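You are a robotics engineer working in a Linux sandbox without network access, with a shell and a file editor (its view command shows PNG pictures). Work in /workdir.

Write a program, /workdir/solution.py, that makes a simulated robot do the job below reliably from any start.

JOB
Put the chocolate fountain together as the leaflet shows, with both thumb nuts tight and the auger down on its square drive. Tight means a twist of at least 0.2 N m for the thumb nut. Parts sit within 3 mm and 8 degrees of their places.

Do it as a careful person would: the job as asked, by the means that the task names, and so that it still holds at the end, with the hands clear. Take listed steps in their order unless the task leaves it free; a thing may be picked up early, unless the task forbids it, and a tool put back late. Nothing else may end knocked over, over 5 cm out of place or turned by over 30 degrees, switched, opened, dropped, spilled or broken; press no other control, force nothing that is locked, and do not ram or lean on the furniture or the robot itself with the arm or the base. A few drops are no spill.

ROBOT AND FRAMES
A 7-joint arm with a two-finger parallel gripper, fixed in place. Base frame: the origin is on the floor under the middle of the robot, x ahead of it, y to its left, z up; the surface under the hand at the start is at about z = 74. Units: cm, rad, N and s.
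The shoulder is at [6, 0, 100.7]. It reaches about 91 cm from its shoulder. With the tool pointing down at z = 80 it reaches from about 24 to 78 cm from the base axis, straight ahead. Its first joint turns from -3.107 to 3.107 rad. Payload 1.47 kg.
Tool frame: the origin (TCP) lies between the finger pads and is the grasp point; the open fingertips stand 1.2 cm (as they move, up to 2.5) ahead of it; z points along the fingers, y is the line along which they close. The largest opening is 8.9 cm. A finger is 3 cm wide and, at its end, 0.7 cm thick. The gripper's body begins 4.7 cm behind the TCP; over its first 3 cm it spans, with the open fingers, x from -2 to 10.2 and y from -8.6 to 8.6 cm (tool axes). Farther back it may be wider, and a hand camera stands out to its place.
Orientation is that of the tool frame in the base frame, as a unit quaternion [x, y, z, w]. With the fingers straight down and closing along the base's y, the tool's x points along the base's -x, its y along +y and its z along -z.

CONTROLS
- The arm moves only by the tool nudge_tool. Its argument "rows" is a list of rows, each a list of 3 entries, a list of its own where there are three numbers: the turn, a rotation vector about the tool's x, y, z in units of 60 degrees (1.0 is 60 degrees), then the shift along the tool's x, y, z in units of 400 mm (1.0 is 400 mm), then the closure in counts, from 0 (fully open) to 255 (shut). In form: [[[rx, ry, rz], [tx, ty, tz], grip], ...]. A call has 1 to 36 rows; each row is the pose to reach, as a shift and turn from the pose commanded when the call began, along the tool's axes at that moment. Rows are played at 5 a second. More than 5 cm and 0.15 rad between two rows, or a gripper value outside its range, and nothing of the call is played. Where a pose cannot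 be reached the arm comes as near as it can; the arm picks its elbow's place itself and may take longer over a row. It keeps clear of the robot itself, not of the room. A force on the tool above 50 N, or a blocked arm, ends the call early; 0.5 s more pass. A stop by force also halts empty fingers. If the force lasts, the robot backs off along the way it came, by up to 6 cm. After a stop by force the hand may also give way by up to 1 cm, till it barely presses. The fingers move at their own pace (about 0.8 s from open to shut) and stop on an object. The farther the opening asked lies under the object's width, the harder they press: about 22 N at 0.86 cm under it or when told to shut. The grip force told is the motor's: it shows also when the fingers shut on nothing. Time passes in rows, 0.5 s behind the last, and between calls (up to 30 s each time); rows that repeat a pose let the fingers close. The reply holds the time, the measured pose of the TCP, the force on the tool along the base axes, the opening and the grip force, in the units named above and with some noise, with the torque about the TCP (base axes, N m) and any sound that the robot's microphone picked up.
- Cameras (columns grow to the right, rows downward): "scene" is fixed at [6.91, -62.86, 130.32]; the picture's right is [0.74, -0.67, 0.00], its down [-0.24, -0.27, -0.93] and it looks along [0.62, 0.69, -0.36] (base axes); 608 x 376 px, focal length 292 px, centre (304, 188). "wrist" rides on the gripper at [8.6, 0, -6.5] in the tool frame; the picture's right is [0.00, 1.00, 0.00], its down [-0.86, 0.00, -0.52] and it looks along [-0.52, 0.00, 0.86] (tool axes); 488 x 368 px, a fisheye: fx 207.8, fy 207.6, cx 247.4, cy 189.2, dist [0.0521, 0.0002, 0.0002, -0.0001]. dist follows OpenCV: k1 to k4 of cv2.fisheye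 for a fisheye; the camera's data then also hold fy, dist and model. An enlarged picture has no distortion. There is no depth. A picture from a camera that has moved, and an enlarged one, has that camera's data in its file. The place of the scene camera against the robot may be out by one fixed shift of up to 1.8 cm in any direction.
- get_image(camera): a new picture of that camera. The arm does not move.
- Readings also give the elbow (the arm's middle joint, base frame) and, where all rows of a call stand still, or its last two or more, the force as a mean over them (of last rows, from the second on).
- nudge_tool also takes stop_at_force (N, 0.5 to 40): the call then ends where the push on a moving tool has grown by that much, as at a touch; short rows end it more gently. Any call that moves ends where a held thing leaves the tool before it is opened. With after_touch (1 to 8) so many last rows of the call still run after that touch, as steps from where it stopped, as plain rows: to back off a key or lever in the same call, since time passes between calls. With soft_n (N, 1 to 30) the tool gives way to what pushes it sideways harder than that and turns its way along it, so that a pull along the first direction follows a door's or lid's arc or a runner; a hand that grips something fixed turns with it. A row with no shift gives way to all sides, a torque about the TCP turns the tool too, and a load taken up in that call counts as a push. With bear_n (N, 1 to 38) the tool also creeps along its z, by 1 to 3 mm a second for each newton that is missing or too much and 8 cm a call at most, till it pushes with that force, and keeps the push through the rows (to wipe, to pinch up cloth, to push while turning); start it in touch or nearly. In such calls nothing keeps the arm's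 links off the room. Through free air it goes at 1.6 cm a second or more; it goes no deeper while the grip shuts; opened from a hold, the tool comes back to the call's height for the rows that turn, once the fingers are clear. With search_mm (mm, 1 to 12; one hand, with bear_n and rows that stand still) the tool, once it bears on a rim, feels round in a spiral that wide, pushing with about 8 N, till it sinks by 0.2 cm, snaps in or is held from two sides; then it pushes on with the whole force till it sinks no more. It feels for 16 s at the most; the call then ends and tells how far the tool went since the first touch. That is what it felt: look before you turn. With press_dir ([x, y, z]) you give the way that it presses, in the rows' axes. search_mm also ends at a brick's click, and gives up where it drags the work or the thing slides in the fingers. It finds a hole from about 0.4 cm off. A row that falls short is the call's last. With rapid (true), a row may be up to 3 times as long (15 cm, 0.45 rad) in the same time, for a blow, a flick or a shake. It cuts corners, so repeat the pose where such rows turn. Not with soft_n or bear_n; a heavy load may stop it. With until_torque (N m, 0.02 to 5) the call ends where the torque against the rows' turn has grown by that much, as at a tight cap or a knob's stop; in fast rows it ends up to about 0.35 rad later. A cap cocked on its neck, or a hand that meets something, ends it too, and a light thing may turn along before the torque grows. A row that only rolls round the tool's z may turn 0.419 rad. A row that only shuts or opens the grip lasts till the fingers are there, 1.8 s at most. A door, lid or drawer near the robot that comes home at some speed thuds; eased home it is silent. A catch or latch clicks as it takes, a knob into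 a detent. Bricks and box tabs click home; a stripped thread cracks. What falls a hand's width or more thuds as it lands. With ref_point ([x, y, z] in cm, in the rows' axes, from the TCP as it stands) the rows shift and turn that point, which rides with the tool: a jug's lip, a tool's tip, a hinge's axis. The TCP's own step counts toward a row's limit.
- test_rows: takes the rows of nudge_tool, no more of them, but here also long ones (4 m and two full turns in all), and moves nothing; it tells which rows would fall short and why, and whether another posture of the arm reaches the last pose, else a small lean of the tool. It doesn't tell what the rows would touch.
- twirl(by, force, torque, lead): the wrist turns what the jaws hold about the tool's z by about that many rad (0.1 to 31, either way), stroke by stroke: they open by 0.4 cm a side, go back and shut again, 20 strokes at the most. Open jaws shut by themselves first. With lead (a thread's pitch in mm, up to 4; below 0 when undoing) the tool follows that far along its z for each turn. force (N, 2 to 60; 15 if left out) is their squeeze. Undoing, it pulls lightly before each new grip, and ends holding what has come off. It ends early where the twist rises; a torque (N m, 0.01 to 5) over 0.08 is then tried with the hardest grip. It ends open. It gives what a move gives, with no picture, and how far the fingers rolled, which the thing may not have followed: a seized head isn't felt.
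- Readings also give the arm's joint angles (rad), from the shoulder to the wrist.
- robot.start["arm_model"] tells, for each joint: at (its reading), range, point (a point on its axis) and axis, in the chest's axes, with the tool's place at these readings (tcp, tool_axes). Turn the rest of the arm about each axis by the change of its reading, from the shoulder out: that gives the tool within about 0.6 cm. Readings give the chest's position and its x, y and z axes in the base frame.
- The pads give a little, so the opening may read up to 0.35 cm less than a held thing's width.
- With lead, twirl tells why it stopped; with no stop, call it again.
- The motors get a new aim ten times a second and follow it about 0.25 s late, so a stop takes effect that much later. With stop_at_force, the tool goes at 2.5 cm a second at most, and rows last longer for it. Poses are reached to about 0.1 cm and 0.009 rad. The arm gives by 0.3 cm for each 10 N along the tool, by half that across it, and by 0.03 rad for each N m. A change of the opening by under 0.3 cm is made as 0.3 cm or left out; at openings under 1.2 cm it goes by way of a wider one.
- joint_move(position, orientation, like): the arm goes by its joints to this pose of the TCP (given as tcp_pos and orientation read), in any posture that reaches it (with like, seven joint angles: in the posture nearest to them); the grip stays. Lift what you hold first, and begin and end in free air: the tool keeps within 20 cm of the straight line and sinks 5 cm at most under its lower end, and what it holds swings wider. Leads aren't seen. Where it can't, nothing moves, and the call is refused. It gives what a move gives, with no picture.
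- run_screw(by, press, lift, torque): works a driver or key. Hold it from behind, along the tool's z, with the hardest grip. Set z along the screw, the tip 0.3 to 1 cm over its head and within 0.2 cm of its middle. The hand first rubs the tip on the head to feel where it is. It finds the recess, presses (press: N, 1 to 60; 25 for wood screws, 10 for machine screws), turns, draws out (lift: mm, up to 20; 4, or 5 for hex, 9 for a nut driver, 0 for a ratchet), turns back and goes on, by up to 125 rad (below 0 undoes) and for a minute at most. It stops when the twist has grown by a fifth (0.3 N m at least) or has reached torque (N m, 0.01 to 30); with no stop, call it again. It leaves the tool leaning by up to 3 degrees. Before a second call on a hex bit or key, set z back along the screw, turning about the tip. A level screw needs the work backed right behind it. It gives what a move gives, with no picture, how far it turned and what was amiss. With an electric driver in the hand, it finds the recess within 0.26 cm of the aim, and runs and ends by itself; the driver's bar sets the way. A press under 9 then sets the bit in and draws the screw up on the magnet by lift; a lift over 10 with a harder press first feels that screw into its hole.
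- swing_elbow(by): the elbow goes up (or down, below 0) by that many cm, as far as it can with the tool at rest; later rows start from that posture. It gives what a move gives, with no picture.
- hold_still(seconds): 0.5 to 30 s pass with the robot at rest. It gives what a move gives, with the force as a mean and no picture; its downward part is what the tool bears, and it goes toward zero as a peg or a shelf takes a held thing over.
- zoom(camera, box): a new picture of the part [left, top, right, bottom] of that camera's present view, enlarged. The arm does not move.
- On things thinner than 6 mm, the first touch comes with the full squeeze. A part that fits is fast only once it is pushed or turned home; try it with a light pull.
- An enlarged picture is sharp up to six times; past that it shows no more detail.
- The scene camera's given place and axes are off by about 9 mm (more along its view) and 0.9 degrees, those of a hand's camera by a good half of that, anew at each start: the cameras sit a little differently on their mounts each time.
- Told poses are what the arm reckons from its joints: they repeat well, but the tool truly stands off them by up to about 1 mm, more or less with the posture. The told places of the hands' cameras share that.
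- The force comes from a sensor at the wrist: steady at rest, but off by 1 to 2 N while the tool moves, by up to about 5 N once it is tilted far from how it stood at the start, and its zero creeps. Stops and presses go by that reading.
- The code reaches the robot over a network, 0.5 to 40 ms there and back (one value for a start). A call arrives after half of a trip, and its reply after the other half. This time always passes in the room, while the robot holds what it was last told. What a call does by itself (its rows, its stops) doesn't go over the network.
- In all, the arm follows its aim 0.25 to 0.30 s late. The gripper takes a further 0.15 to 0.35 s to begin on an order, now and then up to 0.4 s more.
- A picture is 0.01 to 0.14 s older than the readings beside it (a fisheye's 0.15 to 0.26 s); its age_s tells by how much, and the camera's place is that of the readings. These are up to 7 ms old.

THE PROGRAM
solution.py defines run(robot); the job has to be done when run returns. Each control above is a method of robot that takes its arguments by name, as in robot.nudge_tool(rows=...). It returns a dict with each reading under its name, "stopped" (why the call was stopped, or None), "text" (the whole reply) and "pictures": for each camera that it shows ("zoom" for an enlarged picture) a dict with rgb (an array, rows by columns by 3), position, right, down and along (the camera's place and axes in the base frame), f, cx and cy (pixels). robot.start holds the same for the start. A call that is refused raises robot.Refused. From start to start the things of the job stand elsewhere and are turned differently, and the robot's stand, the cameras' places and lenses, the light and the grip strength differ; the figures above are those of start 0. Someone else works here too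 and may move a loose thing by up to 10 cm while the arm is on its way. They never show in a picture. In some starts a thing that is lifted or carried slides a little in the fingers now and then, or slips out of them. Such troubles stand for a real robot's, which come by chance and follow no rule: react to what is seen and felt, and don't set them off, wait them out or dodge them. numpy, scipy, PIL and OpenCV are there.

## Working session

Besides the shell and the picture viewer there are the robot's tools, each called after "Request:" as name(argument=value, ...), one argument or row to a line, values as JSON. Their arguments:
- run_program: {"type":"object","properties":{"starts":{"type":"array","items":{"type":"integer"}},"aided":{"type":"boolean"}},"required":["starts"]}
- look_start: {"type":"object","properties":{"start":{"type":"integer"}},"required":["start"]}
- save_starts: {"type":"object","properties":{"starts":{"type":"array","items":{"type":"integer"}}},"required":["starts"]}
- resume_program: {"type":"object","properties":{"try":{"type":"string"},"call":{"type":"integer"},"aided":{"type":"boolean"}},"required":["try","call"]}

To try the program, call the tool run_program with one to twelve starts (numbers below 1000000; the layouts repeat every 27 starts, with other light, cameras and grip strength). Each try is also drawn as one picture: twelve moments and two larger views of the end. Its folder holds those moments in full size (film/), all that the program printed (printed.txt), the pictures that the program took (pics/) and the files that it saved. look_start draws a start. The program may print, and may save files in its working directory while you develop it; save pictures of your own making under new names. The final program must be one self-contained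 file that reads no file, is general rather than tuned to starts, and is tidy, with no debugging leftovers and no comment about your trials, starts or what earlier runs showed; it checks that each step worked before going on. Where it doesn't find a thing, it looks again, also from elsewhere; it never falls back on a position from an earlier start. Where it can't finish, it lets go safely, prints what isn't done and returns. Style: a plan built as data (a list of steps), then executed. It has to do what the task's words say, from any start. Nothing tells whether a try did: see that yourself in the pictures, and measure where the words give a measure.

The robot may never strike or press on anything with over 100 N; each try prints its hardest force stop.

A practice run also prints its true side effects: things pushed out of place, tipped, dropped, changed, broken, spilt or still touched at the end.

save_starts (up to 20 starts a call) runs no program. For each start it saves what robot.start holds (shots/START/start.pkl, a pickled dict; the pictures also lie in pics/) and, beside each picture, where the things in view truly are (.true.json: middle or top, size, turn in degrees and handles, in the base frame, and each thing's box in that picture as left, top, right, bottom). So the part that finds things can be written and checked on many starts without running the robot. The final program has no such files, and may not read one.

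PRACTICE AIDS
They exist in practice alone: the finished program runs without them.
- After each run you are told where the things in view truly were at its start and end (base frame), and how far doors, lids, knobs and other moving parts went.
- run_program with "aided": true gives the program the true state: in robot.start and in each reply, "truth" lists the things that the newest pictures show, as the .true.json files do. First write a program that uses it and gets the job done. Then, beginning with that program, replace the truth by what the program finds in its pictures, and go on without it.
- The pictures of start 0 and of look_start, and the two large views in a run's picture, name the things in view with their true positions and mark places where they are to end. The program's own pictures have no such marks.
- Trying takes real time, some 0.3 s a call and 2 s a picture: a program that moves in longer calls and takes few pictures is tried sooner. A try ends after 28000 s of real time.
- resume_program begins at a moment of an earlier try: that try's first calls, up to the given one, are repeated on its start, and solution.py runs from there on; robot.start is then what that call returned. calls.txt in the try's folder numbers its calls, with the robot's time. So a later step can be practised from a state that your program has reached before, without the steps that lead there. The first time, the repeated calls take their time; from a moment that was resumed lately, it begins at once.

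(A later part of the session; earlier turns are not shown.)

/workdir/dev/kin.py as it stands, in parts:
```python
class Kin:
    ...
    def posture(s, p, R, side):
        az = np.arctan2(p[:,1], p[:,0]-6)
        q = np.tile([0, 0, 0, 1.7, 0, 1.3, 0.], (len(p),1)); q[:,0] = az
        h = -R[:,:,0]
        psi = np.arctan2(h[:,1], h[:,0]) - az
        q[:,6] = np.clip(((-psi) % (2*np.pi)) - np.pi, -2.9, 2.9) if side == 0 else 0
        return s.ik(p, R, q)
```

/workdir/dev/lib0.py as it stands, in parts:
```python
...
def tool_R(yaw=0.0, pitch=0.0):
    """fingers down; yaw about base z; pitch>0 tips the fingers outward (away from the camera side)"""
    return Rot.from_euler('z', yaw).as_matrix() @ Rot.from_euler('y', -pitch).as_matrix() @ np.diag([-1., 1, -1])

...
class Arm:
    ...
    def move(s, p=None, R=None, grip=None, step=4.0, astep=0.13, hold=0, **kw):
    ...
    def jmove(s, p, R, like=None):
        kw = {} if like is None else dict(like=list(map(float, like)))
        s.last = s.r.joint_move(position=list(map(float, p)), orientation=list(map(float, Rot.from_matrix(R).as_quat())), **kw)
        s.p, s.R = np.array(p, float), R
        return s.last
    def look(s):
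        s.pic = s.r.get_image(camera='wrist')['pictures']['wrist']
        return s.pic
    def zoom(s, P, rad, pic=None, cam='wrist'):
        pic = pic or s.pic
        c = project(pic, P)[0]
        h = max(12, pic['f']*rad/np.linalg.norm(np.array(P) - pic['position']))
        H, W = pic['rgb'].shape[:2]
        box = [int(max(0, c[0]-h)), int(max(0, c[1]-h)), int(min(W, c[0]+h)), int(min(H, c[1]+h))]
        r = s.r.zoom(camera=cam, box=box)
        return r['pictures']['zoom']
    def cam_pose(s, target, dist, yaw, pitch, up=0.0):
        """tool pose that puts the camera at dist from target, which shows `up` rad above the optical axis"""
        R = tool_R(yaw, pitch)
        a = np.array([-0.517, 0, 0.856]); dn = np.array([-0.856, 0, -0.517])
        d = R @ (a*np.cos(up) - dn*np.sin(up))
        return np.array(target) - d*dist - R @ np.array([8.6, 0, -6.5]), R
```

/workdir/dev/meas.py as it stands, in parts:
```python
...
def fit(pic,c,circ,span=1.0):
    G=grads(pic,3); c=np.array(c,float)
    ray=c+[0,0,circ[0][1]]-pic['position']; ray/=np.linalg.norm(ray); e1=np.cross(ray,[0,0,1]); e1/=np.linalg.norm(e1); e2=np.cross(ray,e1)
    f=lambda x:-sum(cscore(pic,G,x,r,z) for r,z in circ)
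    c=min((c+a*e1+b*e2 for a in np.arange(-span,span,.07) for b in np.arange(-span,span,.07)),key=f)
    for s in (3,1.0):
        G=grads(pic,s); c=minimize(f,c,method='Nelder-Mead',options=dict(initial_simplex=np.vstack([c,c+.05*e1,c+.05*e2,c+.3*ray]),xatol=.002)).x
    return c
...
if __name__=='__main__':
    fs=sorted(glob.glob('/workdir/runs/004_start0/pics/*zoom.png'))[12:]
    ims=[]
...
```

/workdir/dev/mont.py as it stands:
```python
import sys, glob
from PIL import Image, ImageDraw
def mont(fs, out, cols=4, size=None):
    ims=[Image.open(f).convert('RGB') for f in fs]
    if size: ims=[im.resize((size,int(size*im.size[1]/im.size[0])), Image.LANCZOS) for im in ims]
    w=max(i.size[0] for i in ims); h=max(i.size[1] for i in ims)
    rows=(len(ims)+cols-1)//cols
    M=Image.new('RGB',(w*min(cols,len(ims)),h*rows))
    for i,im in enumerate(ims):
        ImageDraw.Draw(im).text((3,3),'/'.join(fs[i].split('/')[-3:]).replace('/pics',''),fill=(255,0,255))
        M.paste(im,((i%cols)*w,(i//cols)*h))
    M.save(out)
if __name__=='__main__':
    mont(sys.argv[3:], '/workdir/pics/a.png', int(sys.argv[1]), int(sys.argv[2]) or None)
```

View /workdir/pics/a.png

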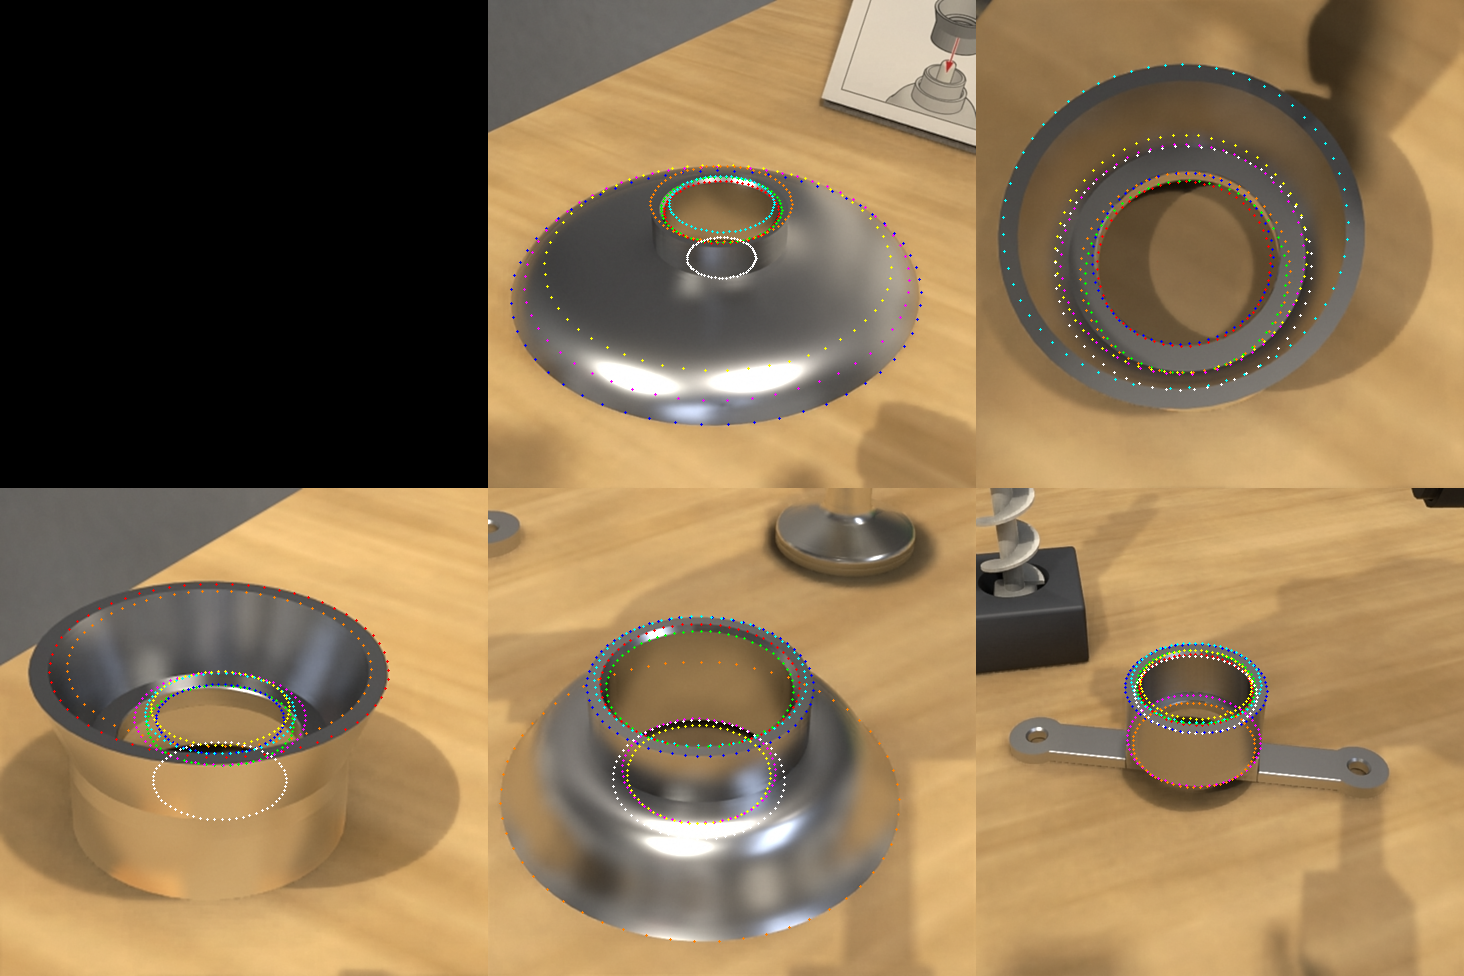

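```bash
cd /workdir; cat > dev/t4.py <<'E'
def run(robot):
    A = Arm(robot); K = Kin(robot.start)
    T = {}
    for t in robot.start['truth']: T.setdefault(t['name'], t)
    def go(p,R):
        q,e=K.posture(np.array([p]),np.array([R]),0)
        t0=A.last['clock']
        try: A.jmove(p,R,q[0])
        except robot.Refused as ex: print('REFUSED',p,ex); return False
        A.last=robot.hold_still(seconds=1.0)
        print(np.array(p),'t',round(A.last['clock']-t0,1),'e',e,q[0],np.array(A.last['joint angles'])-q[0],np.array(A.last['tcp_pos'])-p)
        return True
    def pol(az,r,z): return np.array([6+r*np.cos(az),r*np.sin(az),z])
    for az,r,z,psi,pitch in [(-.55,42,110,60,0),(.05,42,110,60,0),(.65,42,110,60,0),(.6,56,112,180,-22),(.05,56,112,180,-22),(-.5,56,112,180,-22),(-.3,48,110,-50,25),(.4,48,110,-50,25)]:
        go(pol(az,r,z),tool_R(az+np.radians(psi),np.radians(pitch))); A.look()
    # fingers over bare table
    go([50,-38,96],tool_R(-1.6,0))
    for g in (0,125,255):
        A.move(grip=g,hold=7); A.look(); print(g,A.last['grip_width'])
        robot.zoom(camera='wrist',box=[120,170,375,368])
    A.move(grip=0,hold=4)
    for nm,dz,rad,views in [('black spacer',0,3.5,[(-50,10,20),(-50,45,18)]),('steel column',8,3.5,[(-70,-10,20),(-70,40,18)]),('steel column',-6,5,[(-90,30,30)]),('white auger',8.5,3,[(-50,-10,20),(-50,40,18)]),('fountain base',3,9,[(50,0,24),(50,30,24)]),('medium tier',0,7,[(80,10,22),(80,40,22)]),('large tier',0,8,[(50,40,22)]),('thumb nut',0,2.5,[(90,30,18)])]:
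        c=np.array(T[nm]['centre'])+[0,0,dz]
        for psi,pitch,d in views:
            az=np.arctan2(c[1],c[0]-6)
            p,R=A.cam_pose(c,d,az+np.radians(psi),np.radians(pitch),0.4)
            A.move([A.p[0],A.p[1],max(A.p[2],104)])
            if not go([p[0],p[1],max(p[2],104)],R): continue
            A.move(p,hold=5); A.look(); A.zoom(c,rad); print(nm,p)
            if nm=='fountain base':
                y=np.radians(T[nm]['yaw'])
                for k in (-6,0,6): A.zoom(c+k*np.array([np.cos(y),np.sin(y),0]),2)
E
cat dev/lib0.py dev/kin.py dev/t4.py > solution.py
```

```text
(no output)
```

Request:
run_program(
  starts=[0],
  aided=true,
)

```text
start 0: the program ran to its end; ended at 121 s after 108 calls; force stops 0; side effects: none; picture: runs/006_start0/film.png
truly, at the start (base frame, cm): fountain base middle [52.8, 9.6, 78.9], turned -85.0 degrees; column bracket middle [61.2, -14.8, 75.8], turned -114.0 degrees; white auger middle [71.5, -9.5, 84.5], turned -95.0 degrees; steel column middle [73.6, 7.9, 82.5], turned -155.0 degrees; large tier middle [65.0, 35.0, 75.4], turned -79.0 degrees; black spacer middle [49.5, -7.9, 74.9], turned -74.0 degrees; medium tier middle [48.6, 30.3, 75.4], turned -86.0 degrees; black spacer middle [42.8, -10.6, 74.9], turned -78.0 degrees; small tier middle [46.3, -20.8, 75.4], turned -69.0 degrees; steel crown middle [51.4, 42.6, 75.5], turned -74.0 degrees; thumb nut middle [36.7, 34.1, 75.0], turned -175.0 degrees; thumb nut middle [37.6, 14.2, 75.0], turned 159.0 degrees; silver trophy middle [53.5, -30.0, 78.4], turned -85.0 degrees; auger holder middle [71.5, -9.5, 75.5], turned -95.0 degrees
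truly, at the end (base frame, cm): fountain base middle [52.8, 9.6, 78.9], turned -85.0 degrees; column bracket middle [61.2, -14.8, 75.8], turned -114.0 degrees; white auger middle [71.5, -9.5, 84.5], turned -95.0 degrees; steel column middle [73.6, 7.9, 82.5], turned -155.0 degrees; large tier middle [65.0, 35.0, 75.4], turned -79.0 degrees; black spacer middle [49.5, -7.9, 74.9], turned -74.0 degrees; medium tier middle [48.6, 30.3, 75.4], turned -86.0 degrees; black spacer middle [42.8, -10.6, 74.9], turned -78.0 degrees; small tier middle [46.3, -20.8, 75.4], turned -69.0 degrees; steel crown middle [51.4, 42.6, 75.5], turned -74.0 degrees; thumb nut middle [36.7, 34.1, 75.0], turned -175.0 degrees; thumb nut middle [37.6, 14.2, 75.0], turned 159.0 degrees
7 -0.39  1.16 -1.99] [ 0.05  0.   -0.04  0.   -0.01  0.    0.01] [ 0.    0.1  -0.02]
[ 50.21  18.69 110.  ] t 3.0 e [0.] [ 0.49 -0.19  0.07  1.97 -0.39  1.16 -1.99] [-0.01  0.    0.01 -0.    0.    0.   -0.  ] [-0.04  0.1  -0.01]
[ 50 -38  96] t 4.4 e [0.] [-0.71  0.38  0.    1.56 -0.    1.2  -2.25] [ 0.01 -0.   -0.01  0.01  0.   -0.01 -0.  ] [ 0.08  0.04 -0.03]
0 8.88
125 4.56
255 0.0
[ 51.16 -10.81 104.  ] t 3.0 e [0.] [-0.2  -0.14  0.03  2.02 -0.14  1.16 -2.21] [-0.01  0.    0.01 -0.   -0.    0.    0.  ] [0.03 0.01 0.04]
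black spacer [ 51.16 -10.81  88.99]
[ 47.65  -4.65 104.  ] t 3.1 e [0.] [ 0.   -0.42  0.19  2.43 -0.81  1.   -1.49] [ 0.    0.01 -0.   -0.01 -0.    0.01  0.01] [ 0.02 -0.01  0.02]
black spacer [47.65 -4.65 87.16]
REFUSED [np.float64(77.17432521548825), np.float64(0.782594908667372), 104] it found no way there; nothing moved
[ 72.41  10.27 104.  ] t 3.7 e [0.] [ 0.37  0.63  0.01  1.11 -0.72  1.39 -1.53] [-0.01  0.    0.01 -0.01 -0.    0.01 -0.  ] [0.   0.01 0.04]
steel column [ 72.41  10.27 103.04]
REFUSED [np.float64(72.6876814310158), np.float64(15.706675349788737), 104] it found no way there; nothing moved
REFUSED [np.float64(75.69073170454791), np.float64(-16.272815054369914), np.float64(105.09589280332526)] it found no way there; nothing moved
[ 70.1   -7.24 105.54] t 2.8 e [0.] [ 0.04  0.31  0.03  1.57 -0.74  1.02 -1.73] [ 0.04 -0.   -0.05  0.    0.02 -0.01 -0.  ] [ 0.01 -0.01  0.05]
white auger [ 70.1   -7.24 105.54]
[ 55.26  14.15 104.  ] t 6.8 e [0.] [ 0.28  0.11  0.    1.69 -0.    1.33  2.35] [ 0.07  0.   -0.08 -0.    0.01  0.   -0.01] [ 0.01 -0.02  0.01]
fountain base [55.26 14.15 99.15]
[ 50.83   5.95 104.  ] t 3.1 e [0.] [ 0.05 -0.27 -0.11  2.23  0.53  1.02  1.76] [ 0.01  0.   -0.01 -0.   -0.    0.    0.  ] [ 0.   -0.03 -0.04]
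fountain base [50.83  5.95 99.43]
[ 47.43  32.76 104.  ] t 2.9 e [0.] [ 0.62  0.14 -0.03  1.67  0.18  1.3   1.67] [-0.03 -0.    0.03  0.   -0.   -0.    0.  ] [0.01 0.   0.  ]
medium tier [47.43 32.76 91.39]
[ 51.02  25.21 104.  ] t 2.9 e [0.] [ 0.31  0.19 -0.1   1.71  0.7   1.47  1.18] [-0.01 -0.    0.01 -0.   -0.01 -0.    0.01] [ 0.05 -0.03  0.  ]
medium tier [51.02 25.21 90.61]
[ 64.09  29.44 104.  ] t 2.9 e [0.] [ 0.31  0.36 -0.02  1.55  0.75  1.03  1.69] [-0.  0.  0.  0. -0. -0. -0.] [0.02 0.02 0.  ]
large tier [64.09 29.44 90.61]
[ 37.02  33.81 104.  ] t 3.6 e [0.] [ 0.71 -0.   -0.13  1.89  0.51  1.42  1.19] [-0.05 -0.    0.05  0.    0.   -0.    0.  ] [0.04 0.03 0.03]
thumb nut [37.02 33.81 87.81]
```

```bash
cd /workdir; head -8 runs/006_start0/printed.txt; ls runs/006_start0/pics/*.png | xargs -n1 basename | tr '\n' ' '; python3 dev/mont.py 4 0 $(ls runs/006_start0/pics/*wrist.png | sed -n 2,9p); cp pics/a.png pics/b.png;  python3 dev/mont.py 5 390 runs/006_start0/pics/*zoom.png
```

```text
[ 41.81 -21.95 110.  ] t 7.3 e [0.] [-0.55 -0.19  0.    1.87 -0.    1.47  2.09] [ 0.06 -0.   -0.05  0.   -0.01 -0.    0.01] [ 0.01 -0.01 -0.01]
[ 47.95   2.1  110.  ] t 3.8 e [0.] [ 0.05 -0.19  0.    1.87 -0.    1.47  2.09] [-0.02 -0.    0.01  0.    0.   -0.   -0.  ] [-0.02 -0.13  0.04]
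[ 39.44  25.42 110.  ] t 2.9 e [0.] [ 0.65 -0.19  0.    1.87 -0.    1.47  2.09] [-0.02 -0.    0.02  0.01  0.01 -0.   -0.01] [ 0.03 -0.16  0.02]
[ 52.22  31.62 112.  ] t 5.4 e [0.] [ 0.6  -0.02  0.    1.76  0.    1.02 -0.  ] [ 0.07 -0.   -0.07  0.   -0.   -0.    0.  ] [-0.03 -0.01 -0.05]
[ 61.93   2.8  112.  ] t 3.7 e [0.] [ 0.05 -0.02  0.    1.76  0.    1.02 -0.  ] [ 0.31 -0.   -0.31  0.   -0.01 -0.01  0.01] [ 0.03  0.08 -0.03]
[ 55.14 -26.85 112.  ] t 3.2 e [0.] [-0.5  -0.02  0.    1.76  0.    1.02 -0.  ] [ 0.56 -0.01 -0.56  0.   -0.02 -0.    0.01] [ 0.02  0.12 -0.03]
[ 51.86 -14.18 110.  ] t 4.6 e [0.] [-0.21 -0.19  0.07  1.97 -0.39  1.16 -1.99] [ 0.05  0.   -0.04  0.   -0.01  0.    0.01] [ 0.    0.1  -0.02]
[ 50.21  18.69 110.  ] t 3.0 e [0.] [ 0.49 -0.19  0.07  1.97 -0.39  1.16 -1.99] [-0.01  0.    0.01 -0.    0.    0.   -0.  ] [-0.04  0.1  -0.01]
000_scene.png 000_wrist.png 004_wrist.png 008_wrist.png 011_wrist.png 015_wrist.png 019_wrist.png 022_wrist.png 026_wrist.png 029_wrist.png 034_wrist.png 035_zoom.png 038_wrist.png 039_zoom.png 041_wrist.png 042_zoom.png 050_wrist.png 051_zoom.png 057_wrist.png 058_zoom.png 066_wrist.png 067_zoom.png 077_wrist.png 078_zoom.png 084_wrist.png 085_zoom.png 086_zoom.png 087_zoom.png 088_zoom.png 094_wrist.png 095_zoom.png 096_zoom.png 097_zoom.png 098_zoom.png 104_wrist.png 105_zoom.png 111_wrist.png 112_zoom.png 118_wrist.png 119_zoom.png 126_wrist.png 127_zoom.png 
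```

View /workdir/pics/b.png

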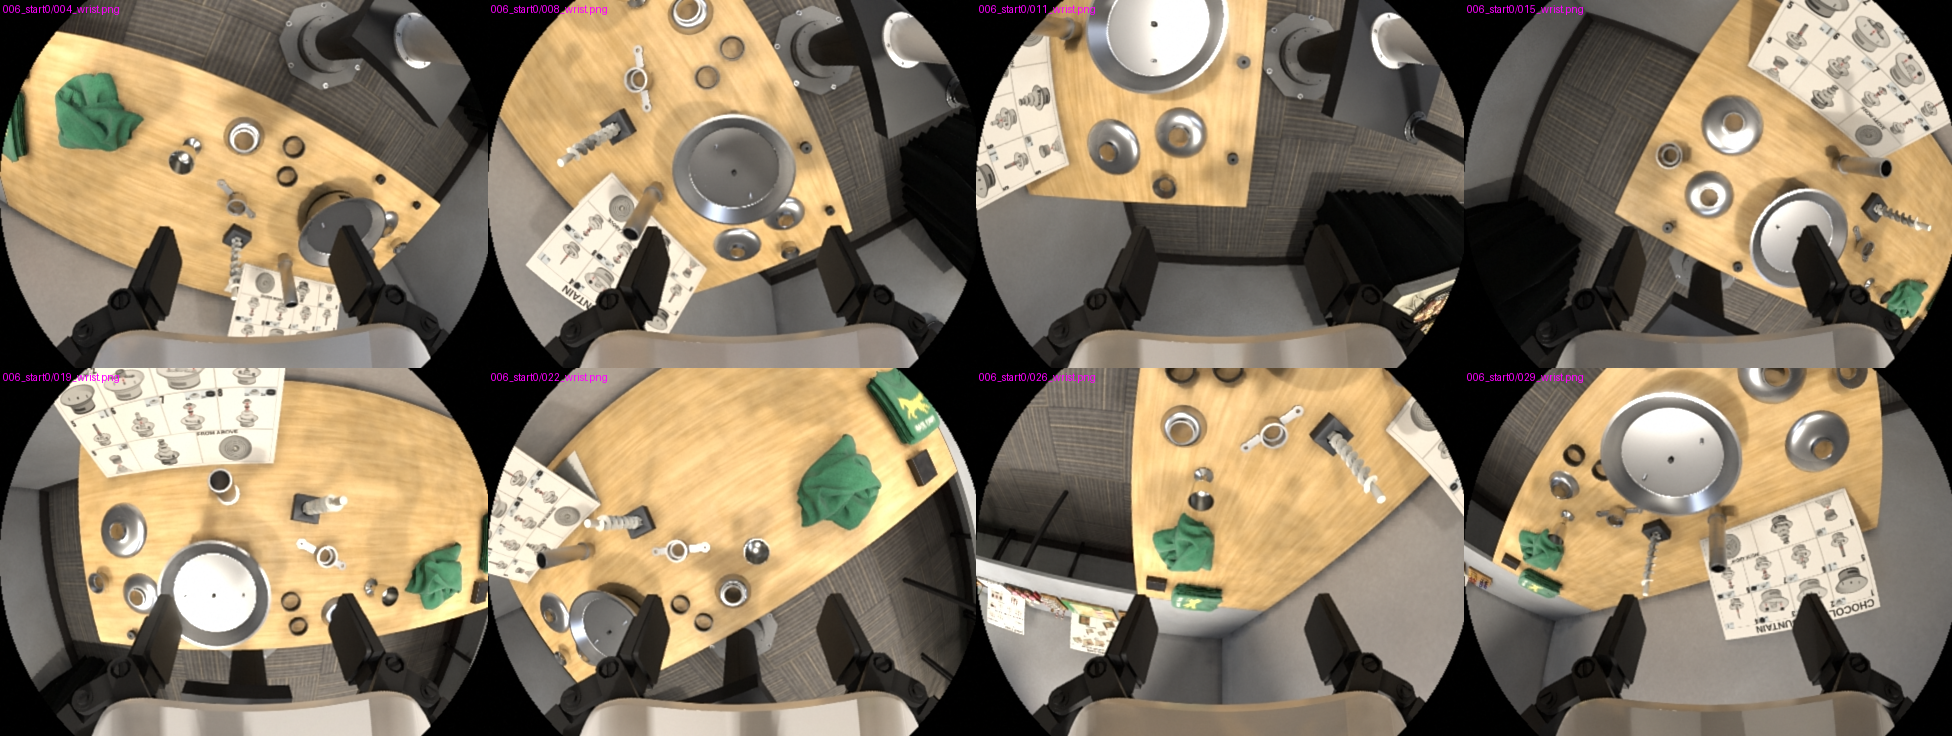

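View /workdir/pics/a.png

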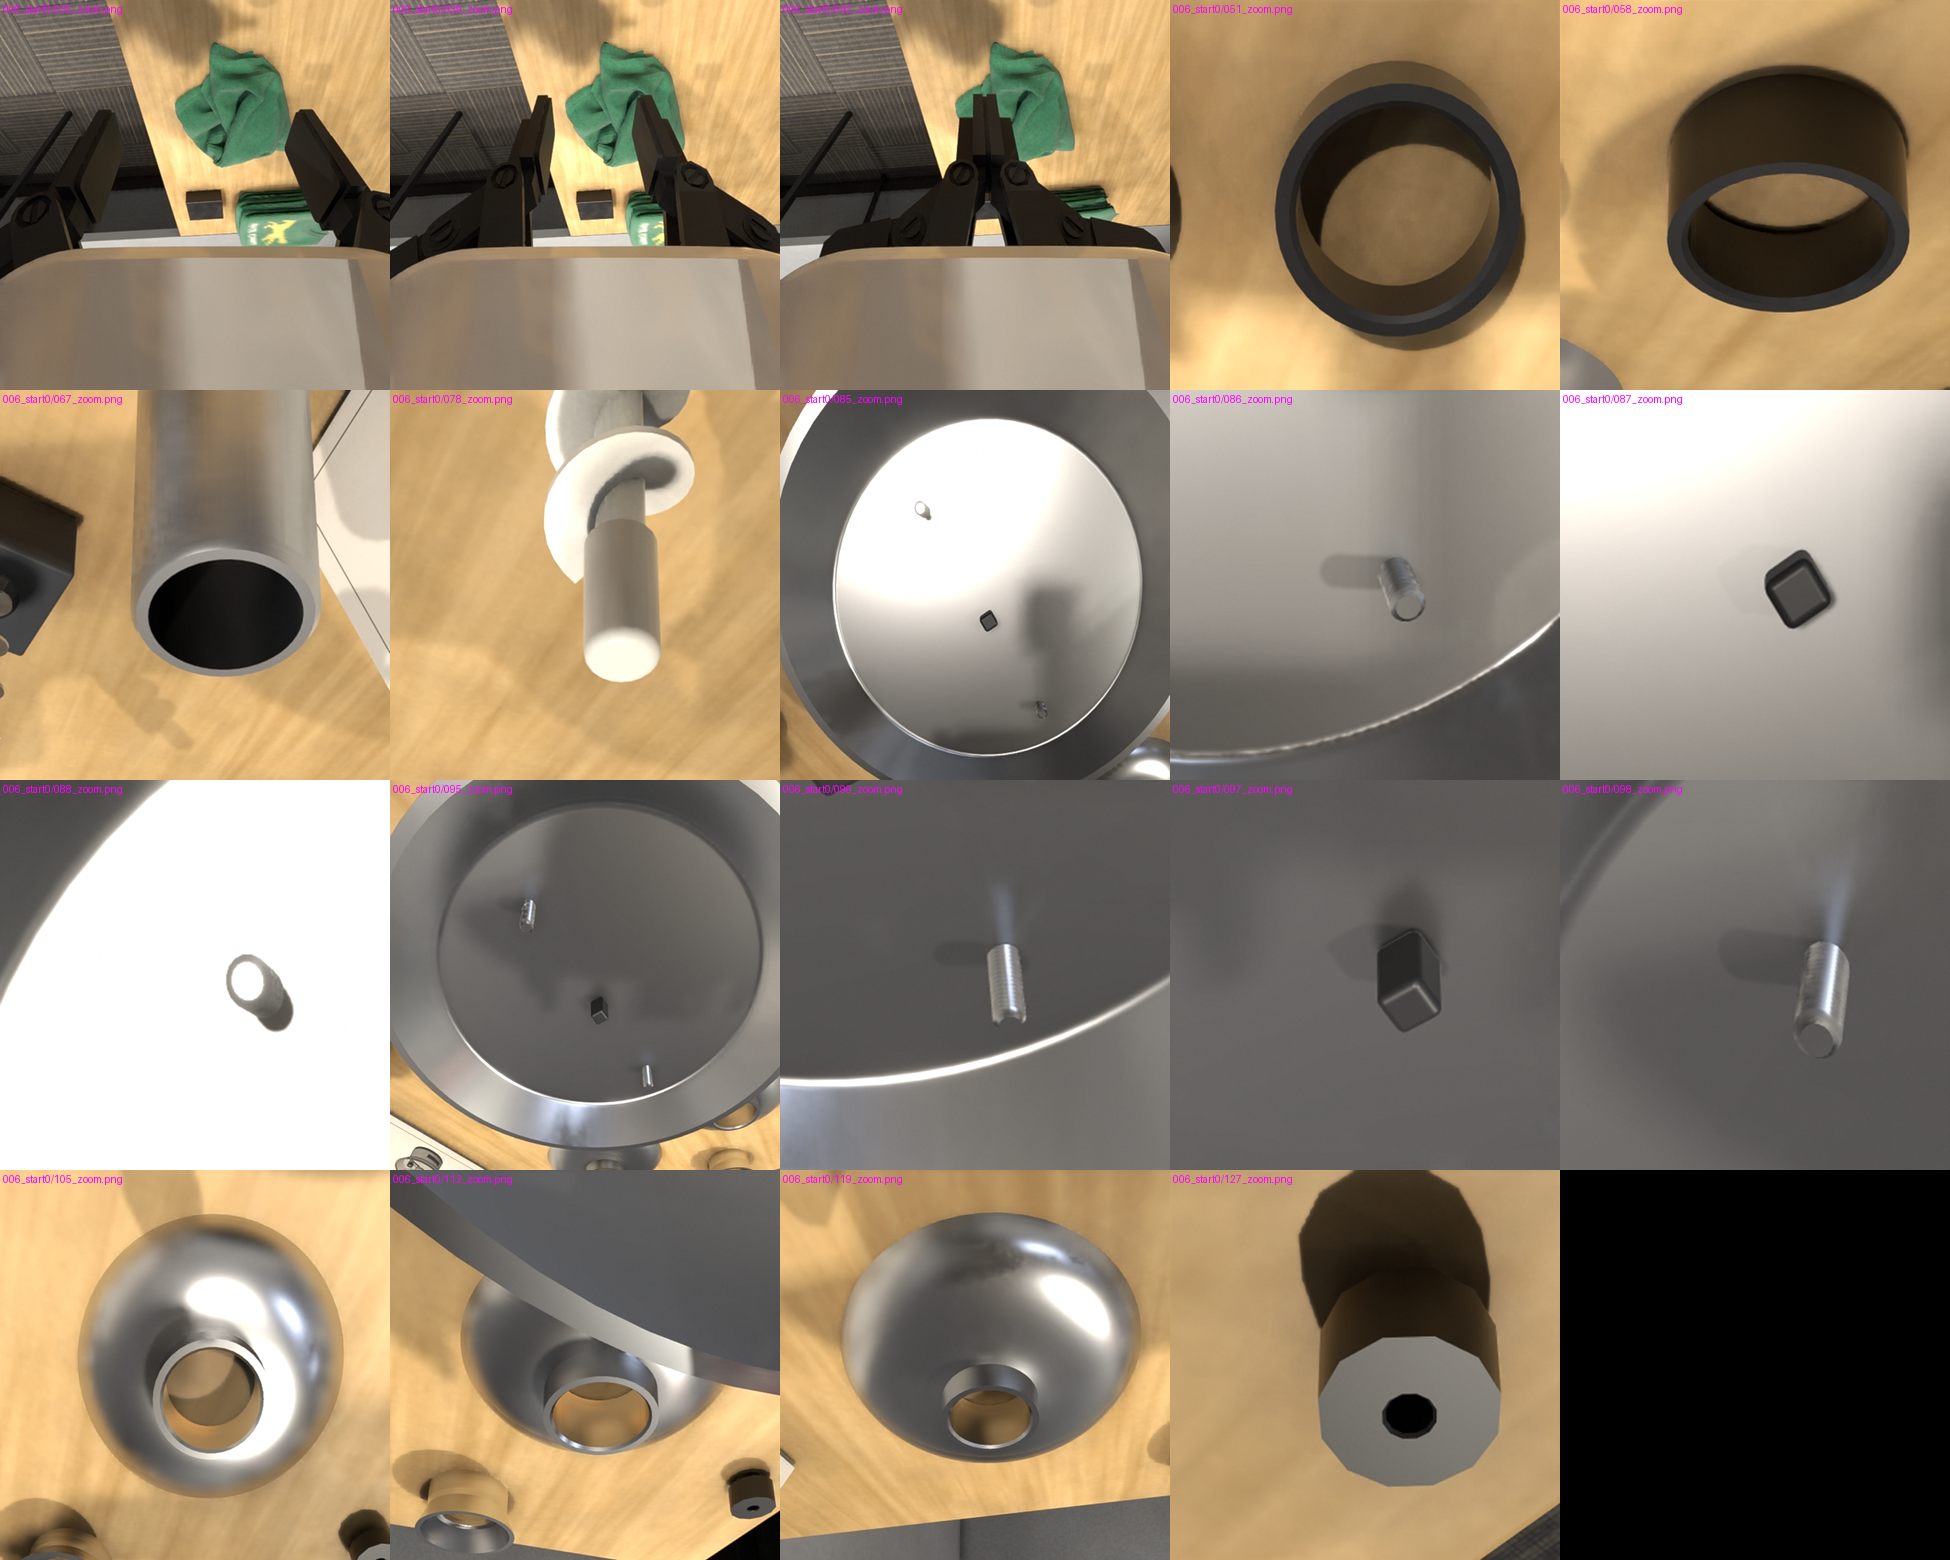

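```bash
cd /workdir; cat > dev/vis0.py <<'E'
import numpy as np, cv2, json, glob, pickle, time
from scipy.spatial.transform import Rotation as Rot
np.set_printoptions(precision=3, suppress=True, linewidth=200)
def load(f):
    d=json.load(open(f[:-4]+'.json')); d={k:(np.array(v) if isinstance(v,list) else v) for k,v in d.items()}
    d['rgb']=cv2.imread(f)[...,::-1].copy(); return d
def rotvec(v): return Rot.from_rotvec(v).as_matrix()
def sample(img, uv):
    sh = uv.shape[:-1]; u = uv.reshape(-1, sh[-1], 2).astype(np.float32)
    return cv2.remap(img, u[...,0], u[...,1], cv2.INTER_LINEAR).reshape(sh+img.shape[2:])
class View:
    def __init__(s, pic, cal=np.zeros(6)):
        s.pic = pic; s.rgb = pic['rgb']
        s.told_R = Rot.from_matrix(np.stack([pic['right'], pic['down'], pic['along']], 1)).as_matrix(); s.told_p = np.array(pic['position'], float)
        s.set(cal); s._g = {}
    def set(s, cal):
        s.p = s.told_p + s.told_R @ cal[:3]; s.R = s.told_R @ rotvec(cal[3:])
    def project(s, P):
        X = (P - s.p) @ s.R; c = s.pic
        if c.get('model') == 'fisheye':
            r = np.hypot(X[...,0], X[...,1]) + 1e-9; th = np.arctan2(r, X[...,2])
            k = th*(1 + sum(d*th**(2*i+2) for i, d in enumerate(c['dist'])))/r
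        else: k = 1/np.maximum(X[...,2], 1e-3)
        return X[...,:2]*k[...,None]*[c['f'], c.get('fy', c['f'])] + [c['cx'], c['cy']]
    def grad(s, blur):
        if blur not in s._g:
            im = cv2.GaussianBlur(np.sqrt(s.rgb.astype(np.float32)+4), (0,0), blur)
            s._g[blur] = cv2.Sobel(im,-1,1,0)/8, cv2.Sobel(im,-1,0,1)/8
        return s._g[blur]
    def normals(s, P, T):
        uv = s.project(P); D = np.stack([s.project(P+e*0.01)-uv for e in np.eye(3)], 1)/0.01
        t = np.einsum('ni,nij->nj', T, D); n = t[:, ::-1]*[1,-1]/(np.linalg.norm(t, axis=1, keepdims=True)+1e-9)
        return uv, n, np.einsum('nij,nj->ni', D, n)
    def strength(s, uv, n, blur=0.8):
        gx, gy = (sample(g, uv) for g in s.grad(blur))
        return np.linalg.norm(gx*n[...,0:1] + gy*n[...,1:2], axis=-1), np.linalg.norm(gx*n[...,1:2] - gy*n[...,0:1], axis=-1)
    def edges(s, P, T, reach):
        uv, n, g = s.normals(P, T)
        off = np.arange(-reach-0.5, reach+0.6, 0.5)
        a, b = s.strength(uv[:,None]+off[:,None]*n[:,None], n[:,None])
        q = (a/(a+0.25)*(a > 2*b))[:,1:-1]*(a[:,1:-1] >= a[:,:-2])*(a[:,1:-1] >= a[:,2:])
        k = np.argmax(q*np.exp(-(off[1:-1]/reach)**2), 1); i = np.arange(len(P))
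        l, m, r = a[i,k], a[i,k+1], a[i,k+2]
        d = off[k+1] + 0.25*(r-l)/np.maximum(2*m-l-r, 1e-6)*(q[i,k] > 0)
        H, W = s.rgb.shape[:2]
        ok = (uv[:,0] > 3)&(uv[:,1] > 3)&(uv[:,0] < W-4)&(uv[:,1] < H-4)
        return d, q[i,k]**2*ok, g
def circle(r, z, n=60, c=(0,0), a0=0, a1=2*np.pi):
    a = np.linspace(a0, a1, n, endpoint=False); u = np.stack([np.cos(a), np.sin(a), 0*a], 1)
    return u*r + [c[0], c[1], z], np.stack([-np.sin(a), np.cos(a), 0*a], 1)
def overlay(v, P, im=None, col=(255,0,0), scale=1):
    if im is None: im = cv2.resize(v.rgb, None, fx=scale, fy=scale, interpolation=cv2.INTER_CUBIC)
    for p in (v.project(P)+.5)*scale-.5:
        if abs(p).max()<1e4: cv2.circle(im, (int(round(p[0])), int(round(p[1]))), 0 if scale==1 else 1, col, -1)
    return im
def tile(ims, cols, out='/workdir/pics/a.png'):
    h=max(i.shape[0] for i in ims); w=max(i.shape[1] for i in ims)
    M=np.zeros((h*((len(ims)+cols-1)//cols), w*cols, 3), np.uint8)
    for k,i in enumerate(ims): M[k//cols*h:k//cols*h+i.shape[0], k%cols*w:k%cols*w+i.shape[1]]=i
    cv2.imwrite(out, M[...,::-1])
E
cat > dev/t5.py <<'E'
from vis0 import *
fs=sorted(glob.glob('/workdir/runs/006_start0/pics/*wrist.png'))
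V=[View(load(f)) for f in fs]
# truth-anchored calibration
C=[((52.8,9.6),11.3,83.9),((65,35),7.2,74),((48.6,30.3),5.8,74),((46.3,-20.8),4.4,74),((49.5,-7.9),2.35,75.8),((42.8,-10.6),2.35,75.8),((36.7,34.1),1.28,76),((37.6,14.2),1.28,76),((51.4,42.6),2.9,77)]
cal=np.array([0,0,0,0,0,0.])
for reach in (8,8,6,6,4,4,3,2,2,1.5,1.5):
    H=np.diag(1/np.array([.5]*3+[.01]*3)**2); b=-H@cal; st=[]
    for v in V:
        v.set(cal); P,T=map(np.vstack,zip(*[circle(r,z,int(20+8*r),c) for c,r,z in C]))
        d,w,g=v.edges(P,T,reach); w=w/(1+(d/(reach/3))**2)
        J=-np.hstack([g@v.R,np.cross(P-v.p,g)@v.R]); H+=J.T@(J*w[:,None]); b+=J.T@(w*d); st.append(np.sqrt((w*d*d).sum()/w.sum()))
    cal+=np.linalg.solve(H,b); print(reach,cal,np.mean(st))
np.save('/workdir/dev/cal0.npy',cal)
ims=[]
for k in (2,5,9,16):
    v=V[k]; v.set(cal); ims.append(overlay(v,P,scale=2))
tile(ims,2)
E
cd dev; python3 t5.py
```

```text
8 [-0.247  0.101 -0.218 -0.003  0.001  0.001] 2.1114653308521905
8 [-0.465  0.214 -0.331 -0.003  0.003  0.001] 1.439057415734822
6 [-0.586  0.231 -0.342 -0.004  0.004  0.002] 0.8430656938313359
6 [-0.613  0.23  -0.343 -0.004  0.004  0.002] 0.7589445653985624
4 [-0.62   0.229 -0.34  -0.004  0.004  0.002] 0.6331314059629484
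4 [-0.622  0.229 -0.339 -0.004  0.004  0.002] 0.6358788638255898
3 [-0.622  0.23  -0.339 -0.004  0.004  0.002] 0.5659936579979244
2 [-0.623  0.232 -0.338 -0.004  0.004  0.002] 0.4792515148630725
2 [-0.623  0.232 -0.338 -0.004  0.004  0.002] 0.47917632768933643
1.5 [-0.623  0.234 -0.339 -0.004  0.004  0.002] 0.42539098432487416
1.5 [-0.624  0.234 -0.339 -0.004  0.004  0.002] 0.4257897935176103
```

View /workdir/pics/a.png

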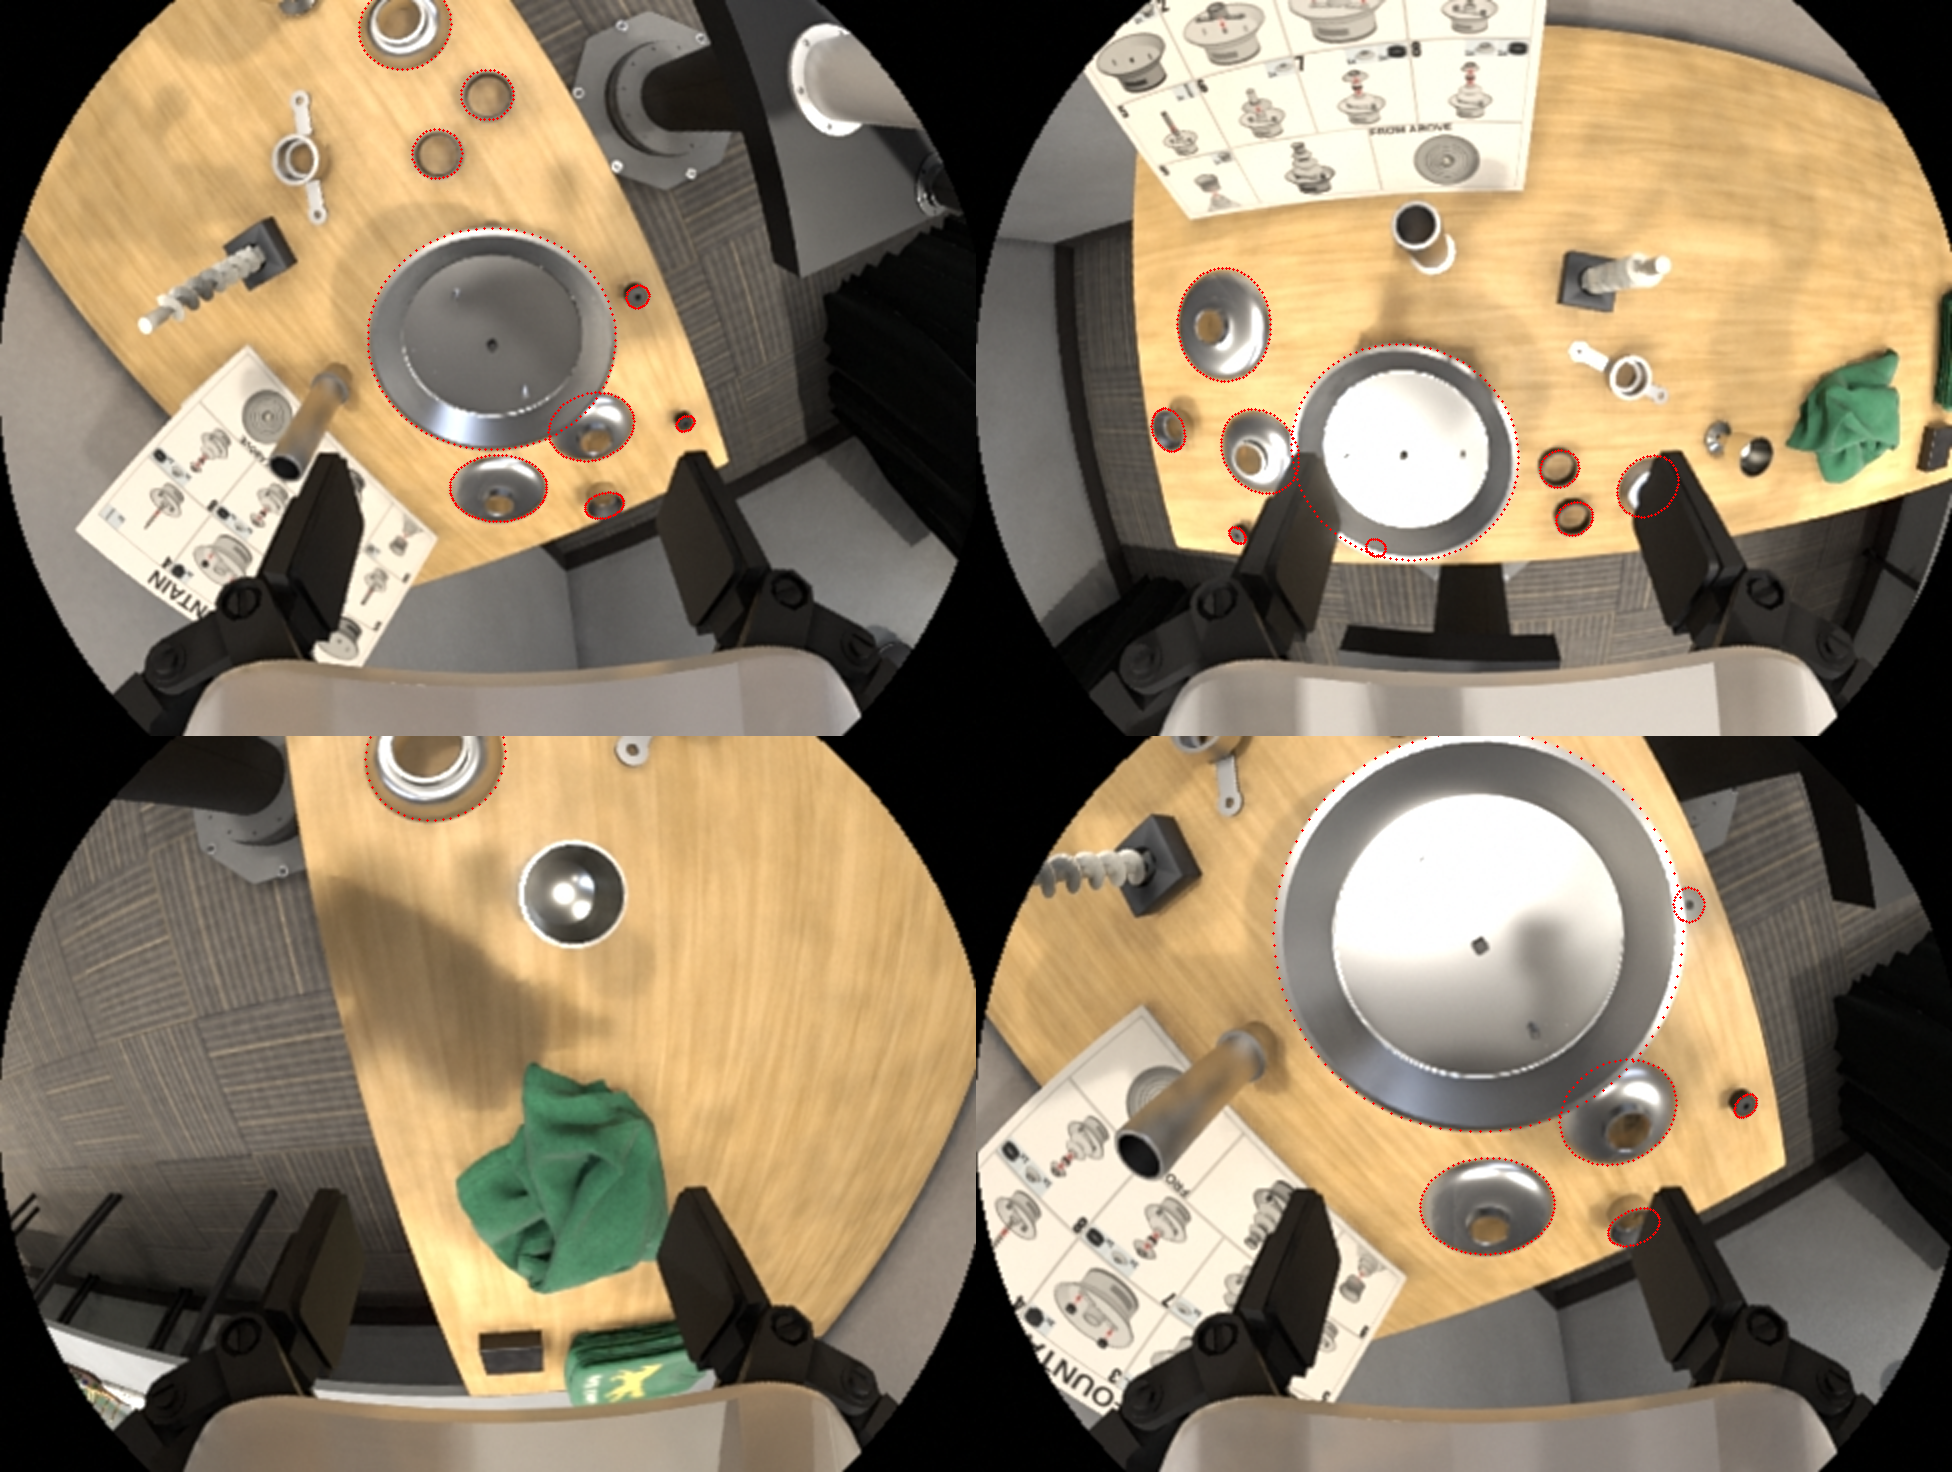

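```bash
cd /workdir/dev; cat > t6.py <<'E'
from vis0 import *
from scipy.ndimage import maximum_filter
cal=np.load('cal0.npy')
z4=sorted(glob.glob('/workdir/runs/004_start0/pics/*zoom.png'))[12:]
z6=lambda n:f'/workdir/runs/006_start0/pics/{n:03d}_zoom.png'
def plane(f,c,half,zc):
    v=View(load(f),cal); d=np.array([c[0],c[1],0])-v.p*[1,1,0]; d/=np.linalg.norm(d); e=np.cross(d,[0,0,1])
    s=240/half; a,b=np.meshgrid((np.arange(480)-240)/s,zc+(240-np.arange(480))/s)
    im=sample(v.rgb,v.project(np.array([c[0],c[1],74])+a[...,None]*e+b[...,None]*[0,0,1]))
    im=(255*(im/255.)**0.7).astype(np.uint8)
    st=0.5 if half<=4 else 1
    for x in np.arange(-12,12.1,st):
        for z in np.arange(-2,22,st):
            cv2.circle(im,(int(round(240+x*s)),int(round(240-(z-zc)*s))),2 if (x%1==0 and z%1==0) else 1,(255,0,0) if x else (0,255,0),-1)
    for z in range(-2,22): cv2.putText(im,str(z),(2,int(245-(z-zc)*s)),0,.45,(0,255,255),1)
    return im
y=np.radians(-85); u=np.array([np.cos(y),np.sin(y)]); B=np.array([52.8,9.6])
ims=[plane(z6(67),(73.6,7.9),2.5,16.5),plane('/workdir/runs/003_start0/pics/007_zoom.png',(73.6,7.9),4,2.5),plane(z4[5],(71.5,-9.5),3,18),plane(z4[6],(71.5,-9.5),3,3.5),
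plane(z6(96),B-6*u,1.5,7.7),plane(z6(97),B,1.5,7.7),plane(z6(98),B+6*u,1.5,7.7),plane(z4[11],(37.6,14.2),2,1),
plane(z4[9],(51.4,42.6),3.3,1.5),plane(z4[7],(46.3,-20.8),4.8,1.5),plane(z4[3],(61.2,-14.8),3.5,1.8),plane(z4[12],(65,35),7.5,1.5)]
tile(ims,4)
E
python3 t6.py
```

```text
(no output)
```

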